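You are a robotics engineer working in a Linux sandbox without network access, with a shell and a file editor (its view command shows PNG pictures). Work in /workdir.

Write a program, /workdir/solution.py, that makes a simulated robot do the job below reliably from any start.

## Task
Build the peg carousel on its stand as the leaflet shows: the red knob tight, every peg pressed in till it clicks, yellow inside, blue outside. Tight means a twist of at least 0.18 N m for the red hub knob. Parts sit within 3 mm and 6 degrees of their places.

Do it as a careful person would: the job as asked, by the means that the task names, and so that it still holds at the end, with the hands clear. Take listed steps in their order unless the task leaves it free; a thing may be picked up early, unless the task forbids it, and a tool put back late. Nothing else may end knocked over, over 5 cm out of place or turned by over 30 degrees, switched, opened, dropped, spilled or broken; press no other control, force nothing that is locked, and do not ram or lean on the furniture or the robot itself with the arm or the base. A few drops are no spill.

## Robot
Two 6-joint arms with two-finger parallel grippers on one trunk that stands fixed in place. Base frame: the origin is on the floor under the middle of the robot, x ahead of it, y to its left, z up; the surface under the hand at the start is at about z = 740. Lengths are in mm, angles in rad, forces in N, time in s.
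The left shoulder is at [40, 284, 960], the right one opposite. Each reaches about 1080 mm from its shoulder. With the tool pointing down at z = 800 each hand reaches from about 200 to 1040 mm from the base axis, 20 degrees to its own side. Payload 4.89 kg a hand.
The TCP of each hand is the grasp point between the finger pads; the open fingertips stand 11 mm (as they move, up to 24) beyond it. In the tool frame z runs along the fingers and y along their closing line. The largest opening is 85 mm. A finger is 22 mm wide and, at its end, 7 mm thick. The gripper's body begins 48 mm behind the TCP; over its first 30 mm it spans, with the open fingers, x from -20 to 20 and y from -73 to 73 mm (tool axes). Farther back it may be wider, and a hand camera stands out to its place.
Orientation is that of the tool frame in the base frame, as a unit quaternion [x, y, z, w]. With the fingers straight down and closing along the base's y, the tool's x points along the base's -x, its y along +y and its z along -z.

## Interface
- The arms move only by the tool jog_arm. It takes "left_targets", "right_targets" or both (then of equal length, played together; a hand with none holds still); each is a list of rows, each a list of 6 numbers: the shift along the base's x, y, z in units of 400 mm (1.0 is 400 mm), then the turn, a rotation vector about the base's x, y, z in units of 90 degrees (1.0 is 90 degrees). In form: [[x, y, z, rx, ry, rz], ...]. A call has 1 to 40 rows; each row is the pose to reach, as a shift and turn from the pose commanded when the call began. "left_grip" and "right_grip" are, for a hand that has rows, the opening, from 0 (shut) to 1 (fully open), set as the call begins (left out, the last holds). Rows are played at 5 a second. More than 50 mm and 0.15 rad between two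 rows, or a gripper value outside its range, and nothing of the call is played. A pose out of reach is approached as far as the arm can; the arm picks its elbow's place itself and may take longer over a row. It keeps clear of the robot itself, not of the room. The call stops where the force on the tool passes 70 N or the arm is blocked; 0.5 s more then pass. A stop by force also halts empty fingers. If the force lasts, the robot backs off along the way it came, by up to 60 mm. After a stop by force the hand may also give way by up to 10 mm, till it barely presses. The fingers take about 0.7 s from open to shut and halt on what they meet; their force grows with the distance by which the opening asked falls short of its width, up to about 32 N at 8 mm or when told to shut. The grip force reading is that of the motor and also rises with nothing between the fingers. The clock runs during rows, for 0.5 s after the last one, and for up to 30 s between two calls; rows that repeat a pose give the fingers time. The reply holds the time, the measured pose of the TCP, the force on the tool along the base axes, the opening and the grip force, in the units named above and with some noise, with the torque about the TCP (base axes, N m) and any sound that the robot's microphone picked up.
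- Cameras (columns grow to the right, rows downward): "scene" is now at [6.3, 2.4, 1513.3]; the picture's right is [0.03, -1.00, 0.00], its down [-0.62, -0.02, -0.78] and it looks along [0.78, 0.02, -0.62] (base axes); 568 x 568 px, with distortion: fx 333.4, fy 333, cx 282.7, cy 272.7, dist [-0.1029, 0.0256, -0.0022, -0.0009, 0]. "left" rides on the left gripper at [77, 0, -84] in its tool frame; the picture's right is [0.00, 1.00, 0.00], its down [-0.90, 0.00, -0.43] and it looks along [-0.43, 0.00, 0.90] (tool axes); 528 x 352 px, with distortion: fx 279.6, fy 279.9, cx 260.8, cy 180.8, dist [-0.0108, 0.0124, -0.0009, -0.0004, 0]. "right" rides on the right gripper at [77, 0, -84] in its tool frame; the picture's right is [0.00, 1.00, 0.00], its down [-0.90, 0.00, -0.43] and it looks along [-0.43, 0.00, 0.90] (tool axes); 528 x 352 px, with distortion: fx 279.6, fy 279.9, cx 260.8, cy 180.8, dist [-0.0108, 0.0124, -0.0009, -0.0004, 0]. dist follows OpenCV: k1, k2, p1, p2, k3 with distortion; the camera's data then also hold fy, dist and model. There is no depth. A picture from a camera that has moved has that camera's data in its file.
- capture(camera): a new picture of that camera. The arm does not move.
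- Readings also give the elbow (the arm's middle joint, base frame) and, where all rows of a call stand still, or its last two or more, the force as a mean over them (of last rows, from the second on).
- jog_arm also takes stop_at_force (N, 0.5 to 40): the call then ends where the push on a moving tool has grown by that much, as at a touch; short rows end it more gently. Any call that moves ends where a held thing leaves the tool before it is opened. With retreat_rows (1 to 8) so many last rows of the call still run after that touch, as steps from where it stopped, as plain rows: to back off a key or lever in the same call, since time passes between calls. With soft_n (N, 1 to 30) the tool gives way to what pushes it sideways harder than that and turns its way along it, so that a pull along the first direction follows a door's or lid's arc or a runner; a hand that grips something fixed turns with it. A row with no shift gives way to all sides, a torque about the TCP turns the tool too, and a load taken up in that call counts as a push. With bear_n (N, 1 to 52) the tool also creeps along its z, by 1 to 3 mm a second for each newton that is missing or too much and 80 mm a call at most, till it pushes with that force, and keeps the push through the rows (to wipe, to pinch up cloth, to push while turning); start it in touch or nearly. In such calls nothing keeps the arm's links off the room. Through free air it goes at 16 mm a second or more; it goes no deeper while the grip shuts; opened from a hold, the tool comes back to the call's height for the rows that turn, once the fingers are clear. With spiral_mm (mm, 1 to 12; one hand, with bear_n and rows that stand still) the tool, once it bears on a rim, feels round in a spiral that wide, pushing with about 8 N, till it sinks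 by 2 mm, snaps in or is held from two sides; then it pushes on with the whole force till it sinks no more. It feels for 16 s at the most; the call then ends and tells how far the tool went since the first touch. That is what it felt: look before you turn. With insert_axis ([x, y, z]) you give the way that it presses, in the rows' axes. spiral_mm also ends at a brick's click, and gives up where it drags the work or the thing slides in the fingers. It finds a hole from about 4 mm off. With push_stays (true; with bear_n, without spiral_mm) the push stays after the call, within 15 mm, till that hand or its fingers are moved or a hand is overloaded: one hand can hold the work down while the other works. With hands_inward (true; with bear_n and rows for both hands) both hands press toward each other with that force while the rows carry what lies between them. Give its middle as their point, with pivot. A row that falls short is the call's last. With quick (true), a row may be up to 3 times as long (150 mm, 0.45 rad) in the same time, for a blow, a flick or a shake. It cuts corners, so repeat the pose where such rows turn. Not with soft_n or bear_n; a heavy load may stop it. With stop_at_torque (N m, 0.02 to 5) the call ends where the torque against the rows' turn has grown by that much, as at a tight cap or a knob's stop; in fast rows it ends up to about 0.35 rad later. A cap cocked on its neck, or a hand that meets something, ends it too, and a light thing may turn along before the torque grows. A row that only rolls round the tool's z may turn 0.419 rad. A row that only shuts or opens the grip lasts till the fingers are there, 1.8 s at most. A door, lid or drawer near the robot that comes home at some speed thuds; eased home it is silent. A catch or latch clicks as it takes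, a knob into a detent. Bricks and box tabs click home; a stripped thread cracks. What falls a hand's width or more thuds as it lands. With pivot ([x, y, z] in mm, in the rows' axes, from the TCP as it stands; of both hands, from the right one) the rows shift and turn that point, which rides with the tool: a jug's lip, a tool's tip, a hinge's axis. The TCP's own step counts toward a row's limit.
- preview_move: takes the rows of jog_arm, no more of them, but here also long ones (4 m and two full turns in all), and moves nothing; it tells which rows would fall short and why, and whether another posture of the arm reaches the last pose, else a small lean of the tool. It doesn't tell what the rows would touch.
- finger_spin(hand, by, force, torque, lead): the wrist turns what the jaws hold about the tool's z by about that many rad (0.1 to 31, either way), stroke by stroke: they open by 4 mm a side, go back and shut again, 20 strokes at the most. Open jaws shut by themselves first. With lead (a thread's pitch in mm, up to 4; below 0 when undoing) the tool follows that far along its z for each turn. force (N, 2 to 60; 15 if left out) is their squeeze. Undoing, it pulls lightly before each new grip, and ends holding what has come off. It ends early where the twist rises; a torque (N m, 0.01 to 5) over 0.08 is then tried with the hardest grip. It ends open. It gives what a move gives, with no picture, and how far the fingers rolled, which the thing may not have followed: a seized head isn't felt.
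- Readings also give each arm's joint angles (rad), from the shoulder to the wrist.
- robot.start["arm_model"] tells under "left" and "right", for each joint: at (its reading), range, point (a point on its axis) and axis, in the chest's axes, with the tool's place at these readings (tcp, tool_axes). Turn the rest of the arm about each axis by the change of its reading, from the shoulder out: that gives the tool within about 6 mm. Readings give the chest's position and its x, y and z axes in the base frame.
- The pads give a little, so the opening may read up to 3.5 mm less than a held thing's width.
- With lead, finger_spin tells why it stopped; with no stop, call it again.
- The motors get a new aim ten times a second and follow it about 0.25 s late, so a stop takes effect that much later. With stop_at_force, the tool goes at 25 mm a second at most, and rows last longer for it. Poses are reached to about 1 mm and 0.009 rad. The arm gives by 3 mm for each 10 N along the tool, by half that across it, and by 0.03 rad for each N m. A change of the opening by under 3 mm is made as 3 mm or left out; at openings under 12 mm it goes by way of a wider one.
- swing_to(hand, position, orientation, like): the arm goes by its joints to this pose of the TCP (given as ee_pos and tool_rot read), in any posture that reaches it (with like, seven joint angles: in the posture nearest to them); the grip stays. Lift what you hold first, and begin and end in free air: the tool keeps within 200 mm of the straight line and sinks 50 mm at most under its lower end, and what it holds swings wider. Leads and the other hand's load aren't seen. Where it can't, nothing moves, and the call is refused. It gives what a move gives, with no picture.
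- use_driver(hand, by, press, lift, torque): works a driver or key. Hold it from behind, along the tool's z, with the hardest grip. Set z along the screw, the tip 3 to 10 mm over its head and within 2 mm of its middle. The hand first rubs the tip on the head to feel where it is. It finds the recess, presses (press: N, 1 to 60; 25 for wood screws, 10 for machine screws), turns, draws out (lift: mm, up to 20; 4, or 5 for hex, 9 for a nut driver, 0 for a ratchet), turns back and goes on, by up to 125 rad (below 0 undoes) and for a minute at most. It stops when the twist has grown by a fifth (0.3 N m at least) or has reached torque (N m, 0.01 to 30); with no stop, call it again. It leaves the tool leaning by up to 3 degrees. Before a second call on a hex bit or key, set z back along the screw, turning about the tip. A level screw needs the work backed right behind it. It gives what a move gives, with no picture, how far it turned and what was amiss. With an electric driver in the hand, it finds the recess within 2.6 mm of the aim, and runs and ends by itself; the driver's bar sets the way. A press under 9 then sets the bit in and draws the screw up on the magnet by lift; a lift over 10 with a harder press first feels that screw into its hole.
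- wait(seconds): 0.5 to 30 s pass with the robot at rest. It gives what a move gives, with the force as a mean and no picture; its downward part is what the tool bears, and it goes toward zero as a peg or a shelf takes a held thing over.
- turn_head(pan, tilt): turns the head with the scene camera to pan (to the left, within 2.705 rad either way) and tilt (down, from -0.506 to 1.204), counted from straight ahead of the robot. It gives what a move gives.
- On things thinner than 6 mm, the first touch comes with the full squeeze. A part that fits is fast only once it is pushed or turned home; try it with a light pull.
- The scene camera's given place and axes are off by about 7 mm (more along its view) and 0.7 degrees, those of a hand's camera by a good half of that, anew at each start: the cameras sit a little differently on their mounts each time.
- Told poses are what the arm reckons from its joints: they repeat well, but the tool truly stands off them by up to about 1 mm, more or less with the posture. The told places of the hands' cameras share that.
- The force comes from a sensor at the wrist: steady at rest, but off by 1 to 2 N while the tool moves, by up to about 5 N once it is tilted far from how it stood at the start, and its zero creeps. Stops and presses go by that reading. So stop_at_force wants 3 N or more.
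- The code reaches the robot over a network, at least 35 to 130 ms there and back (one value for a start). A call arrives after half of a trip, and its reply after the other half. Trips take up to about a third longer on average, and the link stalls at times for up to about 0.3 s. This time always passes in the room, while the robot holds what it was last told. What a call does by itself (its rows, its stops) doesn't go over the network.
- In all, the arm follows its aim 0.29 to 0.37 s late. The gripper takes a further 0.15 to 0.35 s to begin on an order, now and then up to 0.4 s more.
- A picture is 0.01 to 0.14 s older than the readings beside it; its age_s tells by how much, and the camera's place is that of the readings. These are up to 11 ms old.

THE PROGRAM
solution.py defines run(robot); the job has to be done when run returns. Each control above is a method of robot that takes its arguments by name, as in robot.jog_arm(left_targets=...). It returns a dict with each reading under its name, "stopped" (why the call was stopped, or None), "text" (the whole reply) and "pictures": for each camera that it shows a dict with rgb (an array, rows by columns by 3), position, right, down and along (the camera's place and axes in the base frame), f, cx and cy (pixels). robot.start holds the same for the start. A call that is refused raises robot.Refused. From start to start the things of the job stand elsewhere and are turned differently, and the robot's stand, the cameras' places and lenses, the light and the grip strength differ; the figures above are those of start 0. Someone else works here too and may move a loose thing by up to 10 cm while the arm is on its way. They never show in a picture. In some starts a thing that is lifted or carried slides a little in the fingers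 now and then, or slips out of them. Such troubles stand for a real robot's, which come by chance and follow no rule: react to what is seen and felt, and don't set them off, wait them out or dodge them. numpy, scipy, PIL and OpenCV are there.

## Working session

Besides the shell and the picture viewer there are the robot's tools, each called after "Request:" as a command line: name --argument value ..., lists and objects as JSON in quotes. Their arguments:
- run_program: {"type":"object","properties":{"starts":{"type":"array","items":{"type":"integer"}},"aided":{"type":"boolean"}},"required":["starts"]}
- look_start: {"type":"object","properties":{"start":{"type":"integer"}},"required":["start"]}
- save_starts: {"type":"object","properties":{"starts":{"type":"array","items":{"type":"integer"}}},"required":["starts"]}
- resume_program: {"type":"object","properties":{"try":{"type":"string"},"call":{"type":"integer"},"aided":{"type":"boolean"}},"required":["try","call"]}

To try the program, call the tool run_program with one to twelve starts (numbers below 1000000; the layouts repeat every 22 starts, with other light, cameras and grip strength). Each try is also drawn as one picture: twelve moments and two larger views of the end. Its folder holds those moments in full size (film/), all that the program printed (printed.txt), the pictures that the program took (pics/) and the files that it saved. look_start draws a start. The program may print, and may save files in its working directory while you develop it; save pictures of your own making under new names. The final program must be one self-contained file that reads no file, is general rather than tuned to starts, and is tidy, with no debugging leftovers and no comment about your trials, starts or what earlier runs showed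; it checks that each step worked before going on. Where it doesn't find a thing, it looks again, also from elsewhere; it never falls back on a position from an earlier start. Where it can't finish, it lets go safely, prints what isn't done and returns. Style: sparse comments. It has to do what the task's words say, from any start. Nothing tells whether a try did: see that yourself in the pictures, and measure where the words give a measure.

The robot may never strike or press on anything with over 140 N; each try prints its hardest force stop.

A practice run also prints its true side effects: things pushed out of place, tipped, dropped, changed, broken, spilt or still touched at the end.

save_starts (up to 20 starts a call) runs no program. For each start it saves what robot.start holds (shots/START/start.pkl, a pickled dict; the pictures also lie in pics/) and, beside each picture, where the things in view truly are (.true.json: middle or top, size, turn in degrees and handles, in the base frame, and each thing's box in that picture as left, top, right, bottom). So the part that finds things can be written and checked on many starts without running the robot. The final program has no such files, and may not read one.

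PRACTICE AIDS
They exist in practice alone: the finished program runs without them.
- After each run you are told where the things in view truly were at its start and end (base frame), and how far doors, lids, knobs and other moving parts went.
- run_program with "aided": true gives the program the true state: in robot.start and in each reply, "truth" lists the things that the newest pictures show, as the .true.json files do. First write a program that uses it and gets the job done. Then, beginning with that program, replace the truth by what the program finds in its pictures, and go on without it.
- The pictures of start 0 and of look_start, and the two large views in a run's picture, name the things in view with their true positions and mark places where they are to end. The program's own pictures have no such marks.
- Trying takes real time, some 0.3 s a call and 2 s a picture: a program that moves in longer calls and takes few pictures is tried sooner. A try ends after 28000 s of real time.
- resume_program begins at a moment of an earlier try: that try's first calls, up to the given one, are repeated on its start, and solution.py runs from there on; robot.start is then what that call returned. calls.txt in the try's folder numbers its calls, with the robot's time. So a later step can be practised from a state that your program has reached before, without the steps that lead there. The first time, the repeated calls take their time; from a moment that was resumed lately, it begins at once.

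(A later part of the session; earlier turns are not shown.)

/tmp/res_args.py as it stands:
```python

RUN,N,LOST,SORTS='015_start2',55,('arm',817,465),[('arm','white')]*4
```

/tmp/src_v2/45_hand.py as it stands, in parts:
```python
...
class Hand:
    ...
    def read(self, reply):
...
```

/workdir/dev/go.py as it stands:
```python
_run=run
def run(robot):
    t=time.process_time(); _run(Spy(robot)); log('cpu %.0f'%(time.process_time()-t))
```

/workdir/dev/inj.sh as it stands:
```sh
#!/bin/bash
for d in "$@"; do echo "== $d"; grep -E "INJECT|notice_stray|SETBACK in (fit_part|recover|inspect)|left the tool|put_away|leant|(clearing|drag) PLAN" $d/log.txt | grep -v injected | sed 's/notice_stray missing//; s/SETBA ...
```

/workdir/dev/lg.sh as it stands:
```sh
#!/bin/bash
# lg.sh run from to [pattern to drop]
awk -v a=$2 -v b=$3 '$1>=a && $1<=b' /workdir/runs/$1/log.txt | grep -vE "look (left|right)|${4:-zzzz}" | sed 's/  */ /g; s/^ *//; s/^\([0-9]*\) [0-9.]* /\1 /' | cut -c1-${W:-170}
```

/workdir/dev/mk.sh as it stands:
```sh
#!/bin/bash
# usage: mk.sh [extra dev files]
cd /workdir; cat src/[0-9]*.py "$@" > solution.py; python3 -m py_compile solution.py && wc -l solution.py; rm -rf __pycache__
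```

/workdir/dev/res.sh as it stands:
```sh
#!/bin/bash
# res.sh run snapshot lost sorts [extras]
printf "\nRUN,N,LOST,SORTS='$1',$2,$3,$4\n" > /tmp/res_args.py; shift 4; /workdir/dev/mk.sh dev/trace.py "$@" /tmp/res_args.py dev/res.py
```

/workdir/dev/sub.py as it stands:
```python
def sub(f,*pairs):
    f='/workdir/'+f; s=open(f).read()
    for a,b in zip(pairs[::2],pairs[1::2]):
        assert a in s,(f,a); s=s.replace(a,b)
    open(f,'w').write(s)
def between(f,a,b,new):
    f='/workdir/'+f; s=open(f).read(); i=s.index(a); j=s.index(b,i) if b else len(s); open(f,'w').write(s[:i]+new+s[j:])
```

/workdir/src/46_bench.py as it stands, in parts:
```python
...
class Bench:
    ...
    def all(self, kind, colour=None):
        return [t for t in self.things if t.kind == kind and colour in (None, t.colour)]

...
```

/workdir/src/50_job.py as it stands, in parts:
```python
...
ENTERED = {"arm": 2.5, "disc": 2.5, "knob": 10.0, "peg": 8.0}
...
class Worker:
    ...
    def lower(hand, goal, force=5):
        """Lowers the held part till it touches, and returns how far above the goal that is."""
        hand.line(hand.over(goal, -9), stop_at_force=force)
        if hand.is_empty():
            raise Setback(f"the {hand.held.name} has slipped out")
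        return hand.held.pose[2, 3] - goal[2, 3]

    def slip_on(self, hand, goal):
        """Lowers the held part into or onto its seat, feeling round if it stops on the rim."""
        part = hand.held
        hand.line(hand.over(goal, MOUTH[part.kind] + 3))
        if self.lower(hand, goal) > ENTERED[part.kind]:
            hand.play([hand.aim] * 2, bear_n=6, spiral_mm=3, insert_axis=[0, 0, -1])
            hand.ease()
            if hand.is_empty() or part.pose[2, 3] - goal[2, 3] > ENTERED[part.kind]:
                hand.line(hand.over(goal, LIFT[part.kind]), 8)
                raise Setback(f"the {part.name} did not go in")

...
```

Request:
resume_program --try "015_start2" --call 63 --aided true

```text
start 2: the program ran to its end; ended at 256 s after 80 calls; force stops 0; side effects: none; picture: runs/016_start2/film.png
truly, at the start (base frame, mm): carousel arm middle [592.0, 419.0, 748.0], turned -79.0 degrees; carousel arm middle [673.0, 410.0, 748.0], turned -62.0 degrees; carousel arm middle [733.0, 463.0, 748.0], turned -82.0 degrees; carousel arm middle [769.0, 477.0, 748.0], turned -81.0 degrees; carousel arm middle [837.0, 399.0, 748.0], turned -73.0 degrees; carousel arm middle [871.0, 461.0, 748.0], turned -80.0 degrees; locking disc middle [1024.0, -47.0, 748.0], turned -54.0 degrees; red hub knob middle [1051.0, -196.0, 749.0], turned -109.0 degrees; yellow swivel peg middle [724.0, -84.0, 784.0], turned -88.0 degrees; yellow swivel peg middle [789.0, -238.0, 784.0], turned -88.0 degrees; yellow swivel peg middle [846.0, -132.0, 784.0], turned -88.0 degrees; yellow swivel peg middle [727.0, -188.0, 784.0], turned -88.0 degrees; yellow swivel peg middle [784.0, -82.0, 784.0], turned -88.0 degrees; yellow swivel peg middle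 [849.0, -236.0, 784.0], turned -88.0 degrees; blue swivel peg middle [786.0, -134.0, 784.0], turned -88.0 degrees; blue swivel peg middle [726.0, -136.0, 784.0], turned -88.0 degrees
truly, at the end (base frame, mm): carousel arm middle [878.0, 200.0, 837.0], turned 41.0 degrees; carousel arm middle [895.0, 108.0, 837.0], turned -19.0 degrees; carousel arm middle [791.0, 230.0, 837.0], turned 100.0 degrees; carousel arm middle [824.0, 48.0, 837.0], turned -80.0 degrees; carousel arm middle [736.0, 81.0, 837.0], turned -142.0 degrees; locking disc middle [1024.0, -47.0, 748.0], turned -54.0 degrees; red hub knob middle [1051.0, -196.0, 749.0], turned -109.0 degrees; yellow swivel peg middle [724.0, -84.0, 784.0], turned -88.0 degrees; yellow swivel peg middle [789.0, -238.0, 784.0], turned -88.0 degrees; yellow swivel peg middle [846.0, -132.0, 784.0], turned -88.0 degrees; yellow swivel peg middle [727.0, -188.0, 784.0], turned -88.0 degrees; yellow swivel peg middle [784.0, -82.0, 784.0], turned -88.0 degrees; yellow swivel peg middle [849.0, -236.0, 784.0], turned -88.0 degrees; blue swivel peg middle [786.0, -134.0, 784.0], turned -88.0 degrees; blue swivel peg middle [726.0, -136.0, 784.0], turned -88.0 degrees; blue swivel peg middle [847.0, -184.0, 784.0], turned -88.0 degrees
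done
```

```bash
cd /workdir && dev/lg.sh 016_start2 0 400 "jog_|fit_pose|   fit " | head -90
```

```text
0 __init__ None
55 search 
57 notice loose {'arm': 4, 'disc': 1, 'knob': 1, 'peg': 12}
57 spot_stray False
59 notice loose {'arm': 4, 'disc': 1, 'knob': 1, 'peg': 12}
59 spot_stray False
61 notice loose {'arm': 4, 'disc': 1, 'knob': 1, 'peg': 12}
61 spot_stray False
63 notice loose {'arm': 4, 'disc': 1, 'knob': 1, 'peg': 12}
63 spot_stray [835.27 289.74 748. ] rpy[ 0. 0. 155.]
69 notice loose {'arm': 5, 'disc': 1, 'knob': 1, 'peg': 12}
69 notice loose {'arm': 5, 'disc': 1, 'knob': 1, 'peg': 12}
69 notice loose {'arm': 5, 'disc': 1, 'knob': 1, 'peg': 12}
69 fit_part ('arm', 'white') =====
69 pick left white arm rest 0 [579.13 486.66 740. ] rpy[ 0. 0. -79.4] lean 0
80 check_grip 
80 slip_on [825.6 154.38 828.76] rpy[ 0. 0. 40.3]
82 lower HEIGHT 0.1
82 leave 
85 fit_part ('arm', 'white') =====
85 pick left white arm rest 0 [758.95 544.7 740. ] rpy[ 0. 0. -81.1] lean 0
96 check_grip 
96 slip_on [811.91 114.93 828.76] rpy[ 0. 0. -79.7]
98 lower HEIGHT 0.1
98 leave 
101 fit_part ('arm', 'white') =====
101 pick left white arm rest 0 [723.91 531.42 740. ] rpy[ 0. 0. -82.3] lean 0
112 check_grip 
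112 slip_on [802.83 162.07 828.76] rpy[ 0. 0. 100.3]
114 lower HEIGHT -0.2
114 leave 
117 fit_part ('arm', 'white') =====
117 pick left white arm rest 0 [859.03 528.32 740. ] rpy[ 0. 0. -79.8] lean -10
128 check_grip 
128 slip_on [789.12 123.17 828.76] rpy[ 0. 0. -139.7]
130 lower HEIGHT 3.6
132 leave 
```

View /workdir/runs/016_start2/film.png

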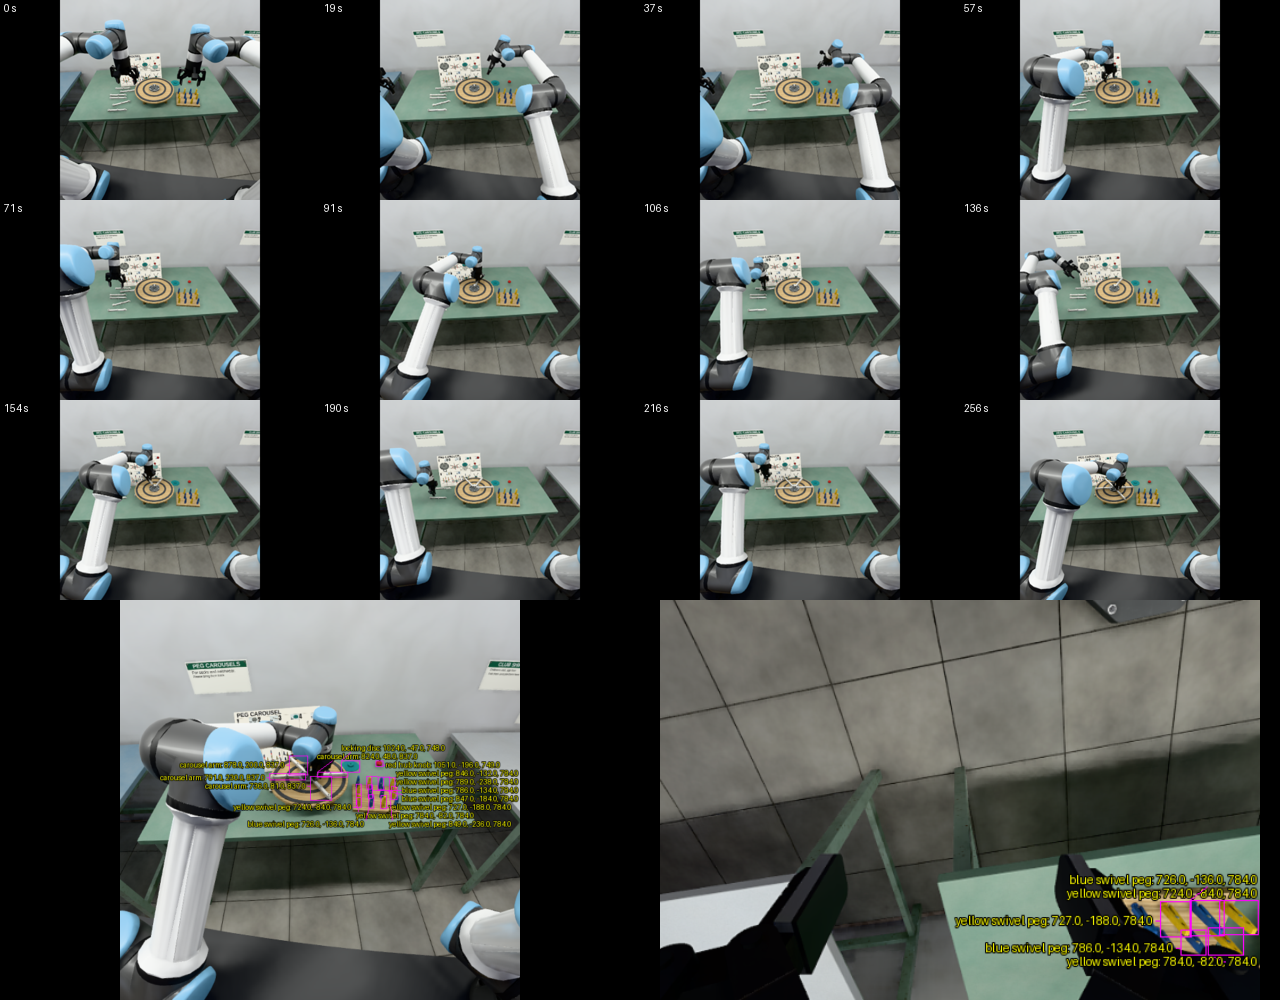

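```bash
cd /workdir && tail -22 runs/016_start2/calls.txt | cut -c1-100; tail -22 runs/016_start2/log.txt | cut -c1-120
```

```text
122 208.5 s jog_arm
123 209.8 s jog_arm
124 211.1 s jog_arm
125 211.1 s capture
126 216.4 s jog_arm
127 219.7 s jog_arm
128 219.7 s capture
129 220.6 s jog_arm
130 222.5 s jog_arm
131 224.0 s jog_arm
132 224.1 s capture
133 225.9 s jog_arm
134 231.0 s jog_arm
135 231.9 s jog_arm
136 231.9 s capture
137 232.8 s jog_arm
138 234.4 s jog_arm
139 251.9 s jog_arm
140 252.8 s jog_arm
141 254.5 s jog_arm
142 255.8 s jog_arm
143 255.8 s capture
 122  222.5     jog_ l 2 {'stop_at_force': 6} p [866.6, 483.9, 768.1] F [0.3, -1.1, 0.1] o 20.0 
 123  224.0     jog_ l 1 {'left_grip': 0.0} p [866.6, 484.1, 768.1] F [0.1, -0.9, -0.3] o 11.8 
 124  224.0    look left 
 124  224.0    fit arm share 0.90 moved [ 0.1  -0.03  0.  ] rpy[ 0.   0.  -0.3]
 125  225.9     jog_ l 2 {'stop_at_force': 20} p [866.3, 484.0, 790.7] F [-0.4, -0.5, -0.8] o 11.8 
 126  231.0     jog_ l 22  p [754.0, 92.7, 878.7] F [-0.2, -1.0, -0.8] o 11.8 
 127  231.9     jog_ l 1  p [753.6, 93.6, 878.8] F [0.0, -0.9, -0.5] o 11.8 
 128  231.9    look left 
 128  231.9 check_grip 
 128  231.9    fit arm share 0.80 moved [ 0.64 -0.19  0.  ] rpy[ 0.  0. -0.]
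 128  231.9    fit_pose share 0.98 moved [0.18 0.33 0.  ] rpy[0. 0. 0.] 
 128  231.9 slip_on [789.12 123.17 828.76] rpy[   0.     0.  -139.7]
 129  232.8     jog_ l 1  p [754.9, 93.6, 873.8] F [-0.1, -0.5, -0.1] o 11.8 
 130  234.4     jog_ l 2 {'stop_at_force': 5} p [754.9, 93.7, 860.5] F [0.3, -0.9, 0.1] o 11.8 stopped in row 2 (left ha
 130  234.4    lower HEIGHT 3.6
 131  251.9     jog_ l 2 {'bear_n': 6, 'spiral_mm': 3, 'insert_axis': [0, 0, -1]} p [754.3, 94.6, 857.6] F [-14.0, -6.5,
 132  252.8     jog_ l 1  p [754.2, 94.7, 857.6] F [-11.4, -5.8, 3.9] o 11.8 
 132  252.8 leave 
 133  254.5     jog_ l 1 {'left_grip': 0.24} p [754.0, 95.0, 857.5] F [-0.3, -0.7, 0.0] o 20.0 
 134  255.8     jog_ l 3  p [753.6, 93.7, 887.0] F [-0.3, -0.4, -0.3] o 20.0 
 135  255.8    look left 
 135  255.8    fit arm share 0.97 moved [-1.09  0.49  0.  ] rpy[ 0.  0. -2.]
```

```bash
cd /workdir && python3 - <<'E'
exec(open('dev/sub.py').read())
sub('src/50_job.py','''        if self.lower(hand, goal) > ENTERED[part.kind]:
''','''        if all(self.lower(hand, goal) > ENTERED[part.kind] for _ in range(2)):
''')
E
dev/res.sh 016_start2 117 None "[('arm','white')]*2"
```

```text
1918 solution.py
```

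Request:
resume_program --try "016_start2" --call 125 --aided true

```text
start 2: the program ran to its end; ended at 283 s after 39 calls; force stops 0; side effects: none; picture: runs/017_start2/film.png
truly, at the start (base frame, mm): carousel arm middle [592.0, 419.0, 748.0], turned -79.0 degrees; carousel arm middle [673.0, 410.0, 748.0], turned -62.0 degrees; carousel arm middle [733.0, 463.0, 748.0], turned -82.0 degrees; carousel arm middle [769.0, 477.0, 748.0], turned -81.0 degrees; carousel arm middle [837.0, 399.0, 748.0], turned -73.0 degrees; carousel arm middle [871.0, 461.0, 748.0], turned -80.0 degrees; locking disc middle [1024.0, -47.0, 748.0], turned -54.0 degrees; red hub knob middle [1051.0, -196.0, 749.0], turned -109.0 degrees; yellow swivel peg middle [724.0, -84.0, 784.0], turned -88.0 degrees; yellow swivel peg middle [789.0, -238.0, 784.0], turned -88.0 degrees; yellow swivel peg middle [846.0, -132.0, 784.0], turned -88.0 degrees; yellow swivel peg middle [727.0, -188.0, 784.0], turned -88.0 degrees; yellow swivel peg middle [784.0, -82.0, 784.0], turned -88.0 degrees; yellow swivel peg middle [849.0, -236.0, 784.0], turned -88.0 degrees; blue swivel peg middle [786.0, -134.0, 784.0], turned -88.0 degrees; blue swivel peg middle [726.0, -136.0, 784.0], turned -88.0 degrees
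truly, at the end (base frame, mm): carousel arm middle [878.0, 199.0, 837.0], turned 40.0 degrees; carousel arm middle [895.0, 108.0, 837.0], turned -19.0 degrees; carousel arm middle [790.0, 230.0, 837.0], turned 100.0 degrees; carousel arm middle [825.0, 48.0, 837.0], turned -79.0 degrees; carousel arm middle [719.0, 170.0, 837.0], turned 161.0 degrees; carousel arm middle [736.0, 78.0, 837.0], turned -139.0 degrees; locking disc middle [1024.0, -47.0, 748.0], turned -54.0 degrees; red hub knob middle [1051.0, -196.0, 749.0], turned -109.0 degrees; yellow swivel peg middle [724.0, -84.0, 784.0], turned -88.0 degrees; yellow swivel peg middle [789.0, -238.0, 784.0], turned -88.0 degrees; yellow swivel peg middle [846.0, -132.0, 784.0], turned -88.0 degrees; yellow swivel peg middle [727.0, -188.0, 784.0], turned -88.0 degrees; yellow swivel peg middle [784.0, -82.0, 784.0], turned -88.0 degrees; yellow swivel peg middle [849.0, -236.0, 784.0], turned -88.0 degrees; blue swivel peg middle [786.0, -134.0, 784.0], turned -88.0 degrees; blue swivel peg middle [726.0, -136.0, 784.0], turned -88.0 degrees
done
```

```bash
cd /workdir && dev/lg.sh 017_start2 128 400 "fit_pose" | head -70
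```

```text
128 check_grip 
128 fit arm share 0.88 moved [-0.05 0.3 0. ] rpy[0. 0. 0.]
128 slip_on [789.25 122.94 828.76] rpy[ 0. 0. -139.7]
129 jog_ l 1 p [753.8, 93.3, 874.8] F [-0.3, -0.2, -0.4] o 11.8 
130 jog_ l 2 {'stop_at_force': 5} p [754.3, 93.2, 857.5] F [0.4, -1.1, 0.9] o 11.8 stopped in row 2 (left hand): FORCE
130 lower HEIGHT -0.1
130 leave 
131 jog_ l 1 {'left_grip': 0.24} p [754.3, 93.2, 857.5] F [0.4, -0.7, 0.2] o 20.0 
132 jog_ l 3 p [750.0, 89.6, 888.0] F [0.7, -0.6, -0.6] o 20.0 
133 fit arm share 0.96 moved [ 0.19 -0.23 0. ] rpy[0. 0. 0.2]
133 fit_part ('arm', 'white') =====
133 stopover PLAN white arm [848. 285. 746.] False 
133 clearing PLAN white arm [848. 285. 746.] False (0.6s)
133 drag 
133 drag PLAN white arm [848. 285. 746.] True (1.2s)
134 jog_ l 22 {'left_grip': 0.0} p [771.6, 344.1, 839.8] F [-0.4, 0.6, 2.1] o 0.0 
135 jog_ l 5 {'left_grip': 0.0} p [781.9, 316.7, 799.0] F [-0.8, 1.4, 1.6] o 0.0 
136 jog_ l 2 {'stop_at_force': 3} p [781.9, 316.9, 781.9] F [-0.6, 0.9, 2.6] o 0.0 stopped in row 2 (left hand): FORCE
137 jog_ l 16 {'stop_at_force': 30} p [745.0, 382.2, 781.9] F [-0.1, 0.0, 6.5] o 0.0 
138 jog_ l 3 p [745.5, 382.5, 799.6] F [-0.8, 1.3, 2.0] o 0.0 
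138 search 
139 jog_ l 14 {'left_grip': 1.0} p [783.4, 352.9, 961.9] F [-0.2, -0.4, -0.6] o 85.1 
140 notice loose {'arm': 1, 'disc': 1, 'knob': 1, 'peg': 12}
140 pick left white arm rest 0 [746.91 378.14 740. ] rpy[ 0. 0. -23.6] lean -10
141 jog_ l 22 {'left_grip': 0.24} p [780.1, 364.1, 800.1] F [0.0, -0.3, 0.6] o 20.4 
142 jog_ l 2 {'left_grip': 0.24} p [778.7, 364.0, 797.9] F [0.1, 0.1, 0.9] o 20.4 
143 fit arm share 0.99 moved [0.36 0.43 0. ] rpy[ 0. 0. -0.1]
144 jog_ l 1 p [778.8, 364.0, 797.9] F [-0.2, 0.1, 1.1] o 20.4 
145 jog_ l 2 {'stop_at_force': 6} p [784.3, 362.9, 768.6] F [-0.2, -0.2, 0.7] o 20.4 
146 jog_ l 1 {'left_grip': 0.0} p [784.3, 362.9, 768.5] F [-0.3, 0.0, 0.9] o 11.8 
147 fit arm share 0.95 moved [0.12 0.94 0. ] rpy[ 0. 0. -0.4]
148 jog_ l 2 {'stop_at_force': 20} p [783.9, 363.0, 790.0] F [-0.4, -0.1, 0.0] o 11.8 
149 jog_ l 22 p [770.6, 229.1, 938.4] F [0.4, 0.6, -0.4] o 11.8 
150 jog_ l 14 p [747.7, 160.0, 879.4] F [0.1, -0.6, -0.1] o 11.8 
151 check_grip 
151 fit arm share 0.90 moved [-0.21 0.06 -0. ] rpy[-0. 0. 0.]
151 slip_on [784.44 146.73 828.76] rpy[ 0. 0. 160.3]
152 jog_ l 1 p [746.6, 160.9, 874.1] F [0.4, -0.5, 0.3] o 11.8 
153 jog_ l 2 {'stop_at_force': 5} p [746.9, 160.2, 857.3] F [0.4, -0.4, 0.9] o 11.8 stopped in row 2 (left hand): FORCE
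153 lower HEIGHT 0.1
153 leave 
154 jog_ l 1 {'left_grip': 0.24} p [746.9, 160.2, 857.3] F [0.6, -0.4, -0.3] o 20.0 
155 jog_ l 3 p [751.9, 158.7, 887.1] F [0.4, -0.6, -0.2] o 20.0 
156 fit arm share 0.96 moved [-0.16 0.02 0. ] rpy[0. 0. 0.1]
```

```bash
cd /workdir && dev/mk.sh dev/trace.py dev/drop.py dev/go.py
```

```text
1937 solution.py
```

Request:
run_program --starts '[13,15,10,17,6]' --aided true

```text
start 13: the program ran to its end; ended at 2680 s after 1291 calls; force stops 0; side effects: none; picture: runs/018_start13/film.png
truly, at the start (base frame, mm): carousel arm middle [650.0, 433.0, 748.0], turned -97.0 degrees; carousel arm middle [707.0, 433.0, 748.0], turned -79.0 degrees; carousel arm middle [760.0, 359.0, 748.0], turned -82.0 degrees; carousel arm middle [800.0, 470.0, 748.0], turned -93.0 degrees; carousel arm middle [855.0, 446.0, 748.0], turned -79.0 degrees; carousel arm middle [902.0, 449.0, 748.0], turned -79.0 degrees; locking disc middle [963.0, -131.0, 748.0], turned -74.0 degrees; red hub knob middle [1077.0, -151.0, 749.0], turned -86.0 degrees; yellow swivel peg middle [722.0, -105.0, 784.0], turned -76.0 degrees; yellow swivel peg middle [819.0, -241.0, 784.0], turned -76.0 degrees; yellow swivel peg middle [851.0, -125.0, 784.0], turned -76.0 degrees; yellow swivel peg middle [748.0, -205.0, 784.0], turned -76.0 degrees; yellow swivel peg middle [780.0, -90.0, 784.0], turned -76.0 degrees; yellow swivel peg middle [877.0, -226.0, 784.0], turned -76.0 degrees; blue swivel peg middle [793.0, -140.0, 784.0], turned -76.0 degrees; blue swivel peg middle [735.0, -155.0, 784.0], turned -76.0 degrees
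truly, at the end (base frame, mm): carousel arm middle [912.0, 82.0, 837.0], turned -21.0 degrees; carousel arm middle [751.0, 59.0, 837.0], turned -142.0 degrees; carousel arm middle [898.0, 174.0, 837.0], turned 39.0 degrees; carousel arm middle [739.0, 151.0, 837.0], turned 158.0 degrees; carousel arm middle [812.0, 209.0, 837.0], turned 99.0 degrees; carousel arm middle [838.0, 25.0, 837.0], turned -82.0 degrees; locking disc middle [825.0, 116.0, 853.0], turned -65.0 degrees; red hub knob middle [825.0, 116.0, 870.0], turned -113.0 degrees; yellow swivel peg middle [738.0, 153.0, 873.0], turned -23.0 degrees; yellow swivel peg middle [811.0, 211.0, 873.0], turned 98.0 degrees; yellow swivel peg middle [899.0, 175.0, 873.0], turned -142.0 degrees; yellow swivel peg middle [913.0, 81.0, 873.0], turned -22.0 degrees; yellow swivel peg middle [750.0, 58.0, 873.0], turned -143.0 degrees; yellow swivel peg middle [838.0, 23.0, 873.0], turned 98.0 degrees; blue swivel peg middle [682.0, 175.0, 873.0], turned 158.0 degrees; blue swivel peg middle [802.0, 270.0, 873.0], turned -81.0 degrees
Not done: no blue peg can be found and reached; 1 x blue peg not fitted.

start 15: the program ran to its end; ended at 1528 s after 881 calls; force stops 0; side effects: none; picture: runs/018_start15/film.png
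truly, at the start (base frame, mm): carousel arm middle [710.0, 215.0, 748.0], turned -114.0 degrees; carousel arm middle [786.0, 323.0, 748.0], turned -95.0 degrees; carousel arm middle [833.0, 266.0, 748.0], turned -94.0 degrees; carousel arm middle [874.0, 273.0, 748.0], turned -91.0 degrees; carousel arm middle [923.0, 272.0, 748.0], turned -88.0 degrees; carousel arm middle [1029.0, 267.0, 748.0], turned -67.0 degrees; locking disc middle [977.0, -215.0, 748.0], turned -66.0 degrees; red hub knob middle [1010.0, -348.0, 749.0], turned -93.0 degrees; yellow swivel peg middle [747.0, -272.0, 784.0], turned -122.0 degrees; yellow swivel peg middle [714.0, -436.0, 784.0], turned -122.0 degrees; yellow swivel peg middle [820.0, -380.0, 784.0], turned -122.0 degrees; yellow swivel peg middle [691.0, -360.0, 784.0], turned -122.0 degrees; yellow swivel peg middle [798.0, -304.0, 784.0], turned -122.0 degrees; yellow swivel peg middle [765.0, -468.0, 784.0], turned -122.0 degrees; blue swivel peg middle [770.0, -348.0, 784.0], turned -122.0 degrees; blue swivel peg middle [719.0, -316.0, 784.0], turned -122.0 degrees
truly, at the end (base frame, mm): carousel arm middle [755.0, 15.0, 837.0], turned 149.0 degrees; carousel arm middle [915.0, 13.0, 837.0], turned 31.0 degrees; carousel arm middle [914.0, -81.0, 837.0], turned -31.0 degrees; carousel arm middle [753.0, -78.0, 837.0], turned -151.0 degrees; carousel arm middle [837.0, 60.0, 837.0], turned 88.0 degrees; carousel arm middle [834.0, -126.0, 837.0], turned -90.0 degrees; locking disc middle [835.0, -33.0, 853.0], turned -114.0 degrees; red hub knob middle [835.0, -33.0, 870.0], turned -121.0 degrees; yellow swivel peg middle [751.0, -79.0, 873.0], turned 29.0 degrees; yellow swivel peg middle [916.0, -82.0, 873.0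], turned 149.0 degrees; yellow swivel peg middle [837.0, 62.0, 873.0], turned -91.0 degrees; yellow swivel peg middle [842.0, -155.0, 747.0], turned -129.0 degrees; yellow swivel peg middle [753.0, 16.0, 873.0], turned 149.0 degrees; yellow swivel peg middle [834.0, -128.0, 873.0], turned 88.0 degrees; blue swivel peg middle [773.0, -347.0, 784.0], turned -121.0 degrees; blue swivel peg middle [722.0, -315.0, 784.0], turned -121.0 degrees
Not done: no yellow peg can be found and reached; 1 x yellow peg not fitted; 6 x blue peg not fitted.

start 10: the program ran to its end; ended at 4974 s after 2270 calls; force stops 0; side effects: pc blue2 on the floor; pc blue4 on the floor; picture: runs/018_start10/film.png
truly, at the start (base frame, mm): carousel arm middle [715.0, 285.0, 748.0], turned -80.0 degrees; carousel arm middle [769.0, 300.0, 748.0], turned -86.0 degrees; carousel arm middle [804.0, 277.0, 748.0], turned -87.0 degrees; carousel arm middle [841.0, 386.0, 748.0], turned -80.0 degrees; carousel arm middle [900.0, 400.0, 748.0], turned -85.0 degrees; carousel arm middle [949.0, 321.0, 748.0], turned -88.0 degrees; locking disc middle [1078.0, -180.0, 748.0], turned -77.0 degrees; red hub knob middle [933.0, -258.0, 749.0], turned -75.0 degrees; yellow swivel peg middle [659.0, -154.0, 784.0], turned -77.0 degrees; yellow swivel peg middle [752.0, -293.0, 784.0], turned -77.0 degrees; yellow swivel peg middle [787.0, -178.0, 784.0], turned -77.0 degrees; yellow swivel peg middle [682.0, -255.0, 784.0], turned -77.0 degrees; yellow swivel peg middle [717.0, -141.0, 784.0], turned -77.0 degrees; yellow swivel peg middle [810.0, -279.0, 784.0], turned -77.0 degrees; blue swivel peg middle [729.0, -191.0, 784.0], turned -77.0 degrees; blue swivel peg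 middle [670.0, -205.0, 784.0], turned -77.0 degrees
truly, at the end (base frame, mm): carousel arm middle [844.0, 154.0, 837.0], turned 93.0 degrees; carousel arm middle [932.0, 19.0, 837.0], turned -25.0 degrees; carousel arm middle [926.0, 112.0, 837.0], turned 34.0 degrees; carousel arm middle [771.0, 10.0, 837.0], turned -147.0 degrees; carousel arm middle [853.0, -32.0, 837.0], turned -87.0 degrees; carousel arm middle [766.0, 103.0, 837.0], turned 153.0 degrees; locking disc middle [849.0, 60.0, 853.0], turned -80.0 degrees; red hub knob middle [848.0, 60.0, 870.0], turned -71.0 degrees; yellow swivel peg middle [764.0, 104.0, 873.0], turned -27.0 degrees; yellow swivel peg middle [853.0, -34.0, 873.0], turned 93.0 degrees; yellow swivel peg middle [844.0, 156.0, 873.0], turned -87.0 degrees; yellow swivel peg middle [933.0, 18.0, 873.0], turned -27.0 degrees; yellow swivel peg middle [769.0, 9.0, 873.0], turned -147.0 degrees; yellow swivel peg middle [928.0, 113.0, 873.0], turned 34.0 degrees; blue swivel peg middle [719.0, -24.0, 873.0], turned 33.0 degrees; blue swivel peg middle [368.0, -107.0, 6.0], turned -109.0 degrees
Not done: no blue peg can be found and reached; 2 x blue peg not fitted.

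start 17: the program ran to its end; ended at 1069 s after 511 calls; force stops 0; side effects: none; picture: runs/018_start17/film.png
truly, at the start (base frame, mm): carousel arm middle [722.0, 167.0, 748.0], turned -111.0 degrees; carousel arm middle [820.0, 168.0, 748.0], turned -95.0 degrees; carousel arm middle [859.0, 124.0, 748.0], turned -102.0 degrees; carousel arm middle [924.0, 147.0, 748.0], turned -103.0 degrees; carousel arm middle [955.0, 124.0, 748.0], turned -102.0 degrees; carousel arm middle [1010.0, -13.0, 748.0], turned -86.0 degrees; locking disc middle [888.0, -406.0, 748.0], turned -71.0 degrees; red hub knob middle [863.0, -524.0, 749.0], turned -78.0 degrees; yellow swivel peg middle [622.0, -383.0, 784.0], turned -107.0 degrees; yellow swivel peg middle [632.0, -550.0, 784.0], turned -107.0 degrees; yellow swivel peg middle [721.0, -469.0, 784.0], turned -107.0 degrees; yellow swivel peg middle [591.0, -482.0, 784.0], turned -107.0 degrees; yellow swivel peg middle [679.0, -401.0, 784.0], turned -107.0 degrees; yellow swivel peg middle [690.0, -568.0, 784.0], turned -107.0 degrees; blue swivel peg middle [663.0, -451.0, 784.0], turned -107.0 degrees; blue swivel peg middle [606.0, -433.0, 784.0], turned -107.0 degrees
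truly, at the end (base frame, mm): carousel arm middle [907.0, -130.0, 837.0], turned 19.0 degrees; carousel arm middle [749.0, -99.0, 837.0], turned 140.0 degrees; carousel arm middle [730.0, -186.0, 837.0], turned -164.0 degrees; carousel arm middle [888.0, -222.0, 837.0], turned -42.0 degrees; carousel arm middle [837.0, -69.0, 837.0], turned 79.0 degrees; carousel arm middle [800.0, -251.0, 837.0], turned -101.0 degrees; locking disc middle [818.0, -161.0, 853.0], turned -50.0 degrees; red hub knob middle [819.0, -160.0, 870.0], turned -64.0 degrees; yellow swivel peg middle [838.0, -67.0, 873.0], turned -101.0 degrees; yellow swivel peg middle [728.0, -187.0, 873.0], turned 16.0 degrees; yellow swivel peg middle [890.0, -224.0, 873.0], turned -42.0 degrees; yellow swivel peg middle [747.0, -98.0, 873.0], turned 138.0 degrees; yellow swivel peg middle [800.0, -253.0, 873.0], turned -102.0 degrees; blue swivel peg middle [663.0, -451.0, 784.0], turned -107.0 degrees; blue swivel peg middle [606.0, -433.0, 784.0], turned -107.0 degrees; blue swivel peg middle [705.0, -518.0, 784.0], turned -107.0 degrees
Not done: no yellow peg can be found and reached; 1 x yellow peg not fitted; 6 x blue peg not fitted.

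start 6: the program ran to its end; ended at 2096 s after 1089 calls; force stops 0; side effects: none; picture: runs/018_start6/film.png
truly, at the start (base frame, mm): carousel arm middle [650.0, 196.0, 748.0], turned -76.0 degrees; carousel arm middle [750.0, 266.0, 748.0], turned -93.0 degrees; carousel arm middle [805.0, 290.0, 748.0], turned -88.0 degrees; carousel arm middle [852.0, 320.0, 748.0], turned -87.0 degrees; carousel arm middle [986.0, 289.0, 748.0], turned -83.0 degrees; carousel arm middle [898.0, 272.0, 748.0], turned -87.0 degrees; locking disc middle [1035.0, -210.0, 748.0], turned -117.0 degrees; red hub knob middle [1047.0, -341.0, 749.0], turned -105.0 degrees; yellow swivel peg middle [665.0, -251.0, 784.0], turned -80.0 degrees; yellow swivel peg middle [752.0, -394.0, 784.0], turned -80.0 degrees; yellow swivel peg middle [792.0, -281.0, 784.0], turned -80.0 degrees; yellow swivel peg middle [683.0, -353.0, 784.0], turned -80.0 degrees; yellow swivel peg middle [724.0, -240.0, 784.0], turned -80.0 degrees; yellow swivel peg middle [811.0, -383.0, 784.0], turned -80.0 degrees; blue swivel peg middle [733.0, -291.0, 784.0], turned -80.0 degrees; blue swivel peg middle [674.0, -302.0, 784.0], turned -80.0 degrees
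truly, at the end (base frame, mm): carousel arm middle [820.0, 103.0, 837.0], turned 92.0 degrees; carousel arm middle [741.0, 54.0, 837.0], turned 152.0 degrees; carousel arm middle [901.0, 59.0, 837.0], turned 32.0 degrees; carousel arm middle [826.0, -83.0, 837.0], turned -88.0 degrees; carousel arm middle [905.0, -34.0, 837.0], turned -28.0 degrees; carousel arm middle [744.0, -39.0, 837.0], turned -147.0 degrees; locking disc middle [822.0, 11.0, 853.0], turned -110.0 degrees; red hub knob middle [823.0, 11.0, 870.0], turned -117.0 degrees; yellow swivel peg middle [903.0, 60.0, 873.0], turned 32.0 degrees; yellow swivel peg middle [906.0, -35.0, 873.0], turned -29.0 degrees; yellow swivel peg middle [820.0, 105.0, 873.0], turned 92.0 degrees; yellow swivel peg middle [742.0, -40.0, 873.0], turned 31.0 degrees; yellow swivel peg middle [826.0, -85.0, 873.0], turned 92.0 degrees; yellow swivel peg middle [739.0, 55.0, 873.0], turned 151.0 degrees; blue swivel peg middle [828.0, -145.0, 873.0], turned -88.0 degrees; blue swivel peg middle [818.0, 165.0, 873.0], turned 92.0 degrees
The carousel is built.
```

```bash
cd /workdir; H=60 dev/inj.sh runs/018_start15 runs/018_start17
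```

```text
== runs/018_start15
 50 89.6 INJECT white arm at [870.77 100.42 869.77]
 58 104.5 [] last white arm rest 0 [835.14 73.56 829.55] rpy[ 0. 0.4 41.5]
 99 173.2 INJECT white arm at [715.82 200.56 870.22]
 142 238.8 INJECT white arm at [833.89 278.06 863.36]
 245 572.4 INJECT yellow peg at [ 757.18 -121.73 910.27]
 253 584.1 [] last yellow peg rest 2 [ 749.55 -178.01 745.68] rpy[ 89.6 0.1 -97. ]
 302 662.1 INJECT yellow peg at [ 799.93 -276.53 970.41]
 338 711.5 INJECT yellow peg at [ 830.93 -290.46 913.59]
 346 727.1 [] last yellow peg rest 1 [ 876.83 -190.21 748.44] rpy[101.6 89.2 -42.5]
 397 809.1 INJECT yellow peg at [ 810.21 -198.55 991.08]
 405 826.3 [] last yellow peg rest 1 [ 818.98 -184.39 749.5 ] rpy[ 177.5 86.7 -131.9]
 439 876.4 INJECT yellow peg at [ 822.44 -354.6 917.62]
 447 890.1 [] last yellow peg rest 1 [ 852.47 -367.94 759.47] rpy[-174.4 76.7 132.5]
 536 1006.0 fit_part the yellow peg did not go into the block
 536 1006.0 put_away 
 617 1105.4 [] last yellow peg rest 2 [ 774.21 -496.59 763.07] rpy[ 91.7 -2.5 170.6]
 707 1219.8 fit_part the yellow peg did not go into the block
 707 1219.8 put_away 
 779 1305.0 [] last yellow peg rest 2 [ 726.52 -446.4 762.49] rpy[90.2 2.2 45.2]
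 819 1367.4 clearing PLAN yellow peg [ 843. -155. 747.] False 
 819 1367.4 drag PLAN yellow peg [ 843. -155. 747.] False (2.4s)
 819 1367.4 fit_part no yellow peg can be found and reached
 830 1394.8 [] last yellow peg rest 1 [ 819.61 -184.89 749.9 ] rpy[ 177.3 85.6 -130.7]
 830 1394.8 clearing PLAN yellow peg [ 843. -155. 747.] False 
 830 1394.8 drag PLAN yellow peg [ 843. -155. 747.] False (2.4s)
 830 1394.8 fit_part no yellow peg can be found and reached
 840 1419.7 [] last yellow peg rest 1 [ 819.54 -185.23 750.2 ] rpy[-177.8 85.1 -125.4]
 840 1419.7 clearing PLAN yellow peg [ 843. -155. 747.] False 
 840 1419.7 drag PLAN yellow peg [ 843. -155. 747.] False (2.1s)
 840 1419.7 fit_part no yellow peg can be found and reached
 850 1444.2 [] last yellow peg rest 1 [ 818.99 -184.73 749.47] rpy[-178.6 85.7 -127.2]
 850 1444.2 clearing PLAN yellow peg [ 843. -155. 747.] False 
 850 1444.2 drag PLAN yellow peg [ 843. -155. 747.] False (2.5s)
 850 1444.2 fit_part no yellow peg can be found and reached
 860 1468.1 [] last yellow peg rest 1 [ 819.12 -184.96 749.91] rpy[-151.2 84.7 -99.6]
 860 1468.1 clearing PLAN yellow peg [ 843. -155. 747.] False 
 860 1468.1 drag PLAN yellow peg [ 843. -155. 747.] False (2.5s)
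 860 1468.1 fit_part no yellow peg can be found and reached
 870 1492.8 [] last yellow peg rest 1 [ 819.37 -185.3 750.16] rpy[-178.4 84.9 -126.3]
 870 1492.8 clearing PLAN yellow peg [ 843. -155. 747.] False 
 870 1492.8 drag PLAN yellow peg [ 843. -155. 747.] False (2.1s)
 870 1492.8 fit_part no yellow peg can be found and reached
 880 1518.2 [] last yellow peg rest 1 [ 819.32 -185.24 750.47] rpy[-175. 84.6 -122.8]
 880 1518.2 clearing PLAN yellow peg [ 843. -155. 747.] False 
 880 1518.2 drag PLAN yellow peg [ 843. -155. 747.] False (2.1s)
 880 1518.2 fit_part no yellow peg can be found and reached
== runs/018_start17
 103 189.1 INJECT white arm at [921.43 -30.18 896.56]
 108 203.7 clearing PLAN white arm [907. -11. 746.] False (0.6s)
 108 203.7 clearing PLAN white arm [957. 124. 746.] False 
 108 203.7 clearing PLAN white arm [1012. -14. 746.] False 
 108 203.7 drag PLAN white arm [907. -11. 746.] True (1.3s)
 134 260.9 clearing PLAN white arm [955. 124. 746.] False 
 134 260.9 clearing PLAN white arm [1009. -14. 746.] False 
 134 260.9 drag PLAN white arm [955. 124. 746.] True 
 158 309.4 clearing PLAN white arm [1009. -14. 746.] False 
 158 309.4 drag PLAN white arm [1009. -14. 746.] True 
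 237 614.1 INJECT yellow peg at [ 699.04 -546.6 910.09]
 273 663.3 INJECT yellow peg at [ 646.8 -378.28 914.78]
 309 713.9 INJECT yellow peg at [ 754.22 -345.24 971.35]
 319 729.7 [] last yellow peg rest 2 [ 785.95 -309.58 747.67] rpy[ 91.1 -2.9 172.8]
 355 784.8 INJECT yellow peg at [833.75 -65.4 958.4 ]
 364 800.7 [] last yellow peg rest 1 [825.26 -71.71 835.07] rpy[-58.9 89.6 41.2]
 417 892.5 INJECT yellow peg at [ 625.71 -381.53 910.9 ]
 425 906.7 [] last yellow peg rest 2 [ 573.09 -359.45 745.97] rpy[ 90. -0. -46.9]
 462 961.4 clearing PLAN yellow peg [ 791. -272. 747.] False (0.8s)
 462 961.4 drag PLAN yellow peg [ 791. -272. 747.] False (2.9s)
 462 961.4 fit_part no yellow peg can be found and reached
 470 976.3 [] last yellow peg rest 2 [ 786.32 -309.57 747.52] rpy[ 91.4 0. 172.8]
 470 976.3 clearing PLAN yellow peg [ 791. -272. 747.] False (0.8s)
 470 976.3 drag PLAN yellow peg [ 791. -272. 747.] False (2.8s)
 470 976.3 fit_part no yellow peg can be found and reached
 478 993.0 [] last yellow peg rest 2 [ 786.17 -309.43 747.63] rpy[ 91.3 0. 172.9]
 478 993.0 clearing PLAN yellow peg [ 791. -272. 747.] False (0.8s)
 478 993.0 drag PLAN yellow peg [ 791. -272. 747.] False (2.9s)
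 478 993.0 fit_part no yellow peg can be found and reached
 486 1009.5 [] last yellow peg rest 2 [ 786.34 -309.52 747.39] rpy[ 91.5 -0. 172.9]
 486 1009.5 clearing PLAN yellow peg [ 791. -272. 746.] False (0.8s)
 486 1009.5 drag PLAN yellow peg [ 791. -272. 746.] False (2.9s)
 486 1009.5 fit_part no yellow peg can be found and reached
 494 1026.4 [] last yellow peg rest 2 [ 785.62 -309.78 747.86] rpy[ 91.8 -0.1 172.2]
 494 1026.4 clearing PLAN yellow peg [ 791. -272. 747.] False (0.8s)
 494 1026.4 drag PLAN yellow peg [ 791. -272. 747.] False (2.8s)
 494 1026.4 fit_part no yellow peg can be found and reached
 502 1043.0 [] last yellow peg rest 2 [ 785.67 -309.81 747.93] rpy[ 91.3 0. 172.7]
 502 1043.0 clearing PLAN yellow peg [ 791. -272. 747.] False (0.8s)
 502 1043.0 drag PLAN yellow peg [ 791. -272. 747.] False (2.9s)
 502 1043.0 fit_part no yellow peg can be found and reached
 510 1059.5 [] last yellow peg rest 2 [ 785.99 -309.7 747.81] rpy[ 91.4 -0. 172.6]
 510 1059.5 clearing PLAN yellow peg [ 791. -272. 747.] False (0.8s)
 510 1059.5 drag PLAN yellow peg [ 791. -272. 747.] False (2.8s)
 510 1059.5 fit_part no yellow peg can be found and reached
```

```bash
cd /workdir && H=200 dev/inj.sh runs/018_start13 | grep -vE "clearing PLAN.*False" | cut -c1-110 | head -64; grep -E "INJECT|did not go|put_away" runs/018_start10/log.txt | grep -v "in set_down" | sed 's/  */ /g' | cut -c1-100;  grep -E "did not go|put_away" runs/018_start6/log.txt | sed 's/  */ /g'
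```

```text
== runs/018_start13
 68 119.5 INJECT white arm at [904. 436.49 919.4 ]
 76 134.5 [] last white arm rest 2 [836.86 500.27 765.04] rpy[-89.3 7.7 -60. ]
 131 232.8 jog_ l 22 p [863.7, 271.9, 901.4] F [0.2, 0.3, 0.5] o 0.0 heard: thud | stopped in row 12 (left han
 131 232.8 fit_part the left hand was stopped on its way
 164 285.4 jog_ l 22 p [799.7, 506.6, 928.0] F [1.4, 1.1, 0.3] o 0.0 heard: thud | stopped in row 6 (left hand
 164 285.4 fit_part the left hand was stopped on its way
 172 302.0 [] last white arm rest 1 [831.36 412.71 748.78] rpy[ 90.5 0.7 -73.1]
 180 320.4 jog_ l 22 p [840.7, 410.4, 871.2] F [-0.1, 0.2, -0.5] o 0.0 stopped in row 7 (left hand): the held 
 180 320.4 fit_part the left hand was stopped on its way
 284 675.5 INJECT yellow peg at [784.06 29.59 917.38]
 295 700.8 [] last yellow peg rest 1 [784.29 -35.15 835.51] rpy[-170.3 89.3 -93.7]
 353 805.5 INJECT yellow peg at [748.95 22.5 974.6 ]
 364 831.1 [] last yellow peg rest 2 [692.22 -23.14 745.67] rpy[ 89.8 -2.4 -131.4]
 435 946.8 INJECT yellow peg at [ 852.18 -104.42 907.75]
 443 961.8 [] last yellow peg rest 2 [931.32 -87.1 745.71] rpy[ 89.2 -0.1 -22. ]
 506 1067.4 INJECT yellow peg at [ 740.74 -198.44 907.71]
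 541 1128.7 fit_part the yellow peg does not click
 555 1159.6 [('peg', 'yellow')] last yellow peg rest 0 [899.41 176.33 834.98] rpy[ 0. 0. 38.5]
 563 1175.1 [] last yellow peg rest 2 [857.12 30.25 830.17] rpy[85.5 0.1 17.5]
 601 1241.6 INJECT yellow peg at [ 820.08 -224.53 907.53]
 611 1266.1 [] last yellow peg rest 2 [ 795.94 -221.06 761.92] rpy[ 89.8 0.2 -171.2]
 611 1266.1 clearing PLAN yellow peg [ 790. -184. 762.] True 
 679 1390.3 drag PLAN yellow peg [869. -6. 833.] True (0.9s)
 698 1435.3 [] last yellow peg rest 2 [856.81 30.42 830.53] rpy[86.3 2. 17.8]
 698 1435.3 drag PLAN yellow peg [868. -6. 833.] True (0.8s)
 720 1492.0 [] last yellow peg rest 2 [856.38 30.67 830.83] rpy[85.9 0. 17.8]
 720 1492.0 drag PLAN yellow peg [868. -5. 834.] True (0.8s)
 742 1549.1 [] last yellow peg rest 2 [856.92 31.05 830.39] rpy[86.1 -0.1 17.5]
 742 1549.1 drag PLAN yellow peg [868. -5. 833.] True (0.9s)
 764 1606.8 [] last yellow peg rest 2 [857.01 31.39 830.45] rpy[86.4 0. 17.7]
 764 1606.8 drag PLAN yellow peg [869. -5. 833.] True (0.9s)
 786 1664.7 [] last yellow peg rest 2 [856.89 31.13 830.71] rpy[87.1 -0. 17.9]
 786 1664.7 drag PLAN yellow peg [869. -5. 833.] True (1.1s)
 803 1712.8 [] last yellow peg rest 2 [856.36 31.53 830.96] rpy[86.5 8.3 17.6]
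 803 1712.8 drag PLAN yellow peg [868. -5. 833.] True (0.9s)
 820 1760.9 [] last yellow peg rest 2 [857.31 31.38 830.38] rpy[86.5 0. 17.7]
 820 1760.9 drag PLAN yellow peg [869. -5. 833.] True (1.0s)
 832 1788.0 [] last yellow peg rest 2 [873.62 32.58 831.28] rpy[87.4 0.1 4.5]
 860 1843.8 INJECT yellow peg at [ 741.61 -200.88 898. ]
 909 1934.0 INJECT blue peg at [813.95 -52.5 907.31]
 917 1948.3 [] last blue peg rest 2 [800.13 23.34 746.31] rpy[ 89.6 0. -44.9]
 954 2000.8 INJECT blue peg at [ 793.99 -139.96 969.37]
 962 2016.6 [] last blue peg rest 2 [ 796.18 -139.8 755.15] rpy[ 54.4 6.4 -81.4]
1032 2125.3 INJECT blue peg at [ 728.22 -148.63 928.26]
1074 2207.3 INJECT blue peg at [ 866.47 -176.61 899.49]
1088 2237.1 [] last blue peg rest 0 [ 865.85 -175.28 750.09] rpy[ 19.5 0.4 -60.2]
1091 2248.0 fit_part the blue peg is not where it was
1105 2277.8 [] last blue peg rest 0 [ 865.93 -175.28 749.93] rpy[ 19.5 2.7 -69.3]
1145 2348.7 INJECT blue peg at [ 829.43 -127.35 1039.23]
1160 2383.2 [] last blue peg rest 2 [1109.29 -66.12 744.46] rpy[ 89.1 -3. -123.7]
1160 2383.2 drag PLAN blue peg [773. -4. 747.] False (3.1s)
1160 2383.2 drag PLAN blue peg [1078. -45. 745.] True 
1175 2425.8 [] last blue peg rest 2 [1044.03 -102.94 745.6 ] rpy[ 88.9 0.1 -123.1]
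1175 2425.8 drag PLAN blue peg [773. -4. 747.] False (3.4s)
1175 2425.8 drag PLAN blue peg [1012. -82. 746.] True (0.6s)
1187 2456.1 [] last blue peg rest 2 [ 979.83 -140.92 745.57] rpy[ 88.5 0. -123.8]
1239 2550.1 drag PLAN blue peg [773. -4. 747.] False (3.5s)
1239 2550.1 fit_part no blue peg can be found and reached
1249 2574.9 [] last blue peg rest 2 [800.4 23.89 745.74] rpy[ 89.8 0. -45. ]
1249 2574.9 drag PLAN blue peg [774. -3. 746.] False (3.5s)
1249 2574.9 fit_part no blue peg can be found and reached
1257 2592.4 [] last blue peg rest 2 [800.5 24.06 745.42] rpy[ 89.6 -1.1 -45.2]
1257 2592.4 drag PLAN blue peg [774. -3. 746.] False (3.5s)
 59 117.9 INJECT white arm at [844.3 163.61 870.74]
 93 174.7 INJECT white arm at [799.56 305.08 918.96]
 136 240.2 INJECT white arm at [941.28 322.27 907.9 ]
 258 628.1 INJECT yellow peg at [ 717.57 -140.41 909.5 ]
 319 726.8 INJECT yellow peg at [794.43 -61.77 975.27]
 366 813.0 INJECT yellow peg at [ 811.38 -276.52 909.12]
 406 881.0 INJECT yellow peg at [839.91 155.4 957.48]
 629 1365.7 INJECT yellow peg at [ 718.07 -142.5 957.1 ]
1096 2378.9 INJECT yellow peg at [ 761.2 -67.79 1033.05]
1183 2564.9 INJECT blue peg at [759.81 -97.25 910.2 ]
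1228 2637.0 INJECT blue peg at [ 663.81 -198.78 970.22]
1336 2885.9 INJECT blue peg at [ 804.79 -185.82 876.34]
1499 3189.3 SETBACK in fit_part the blue peg did not go into the block
1499 3189.3 put_away 
1782 3790.0 INJECT blue peg at [ 699.14 -299.62 1036.45]
```

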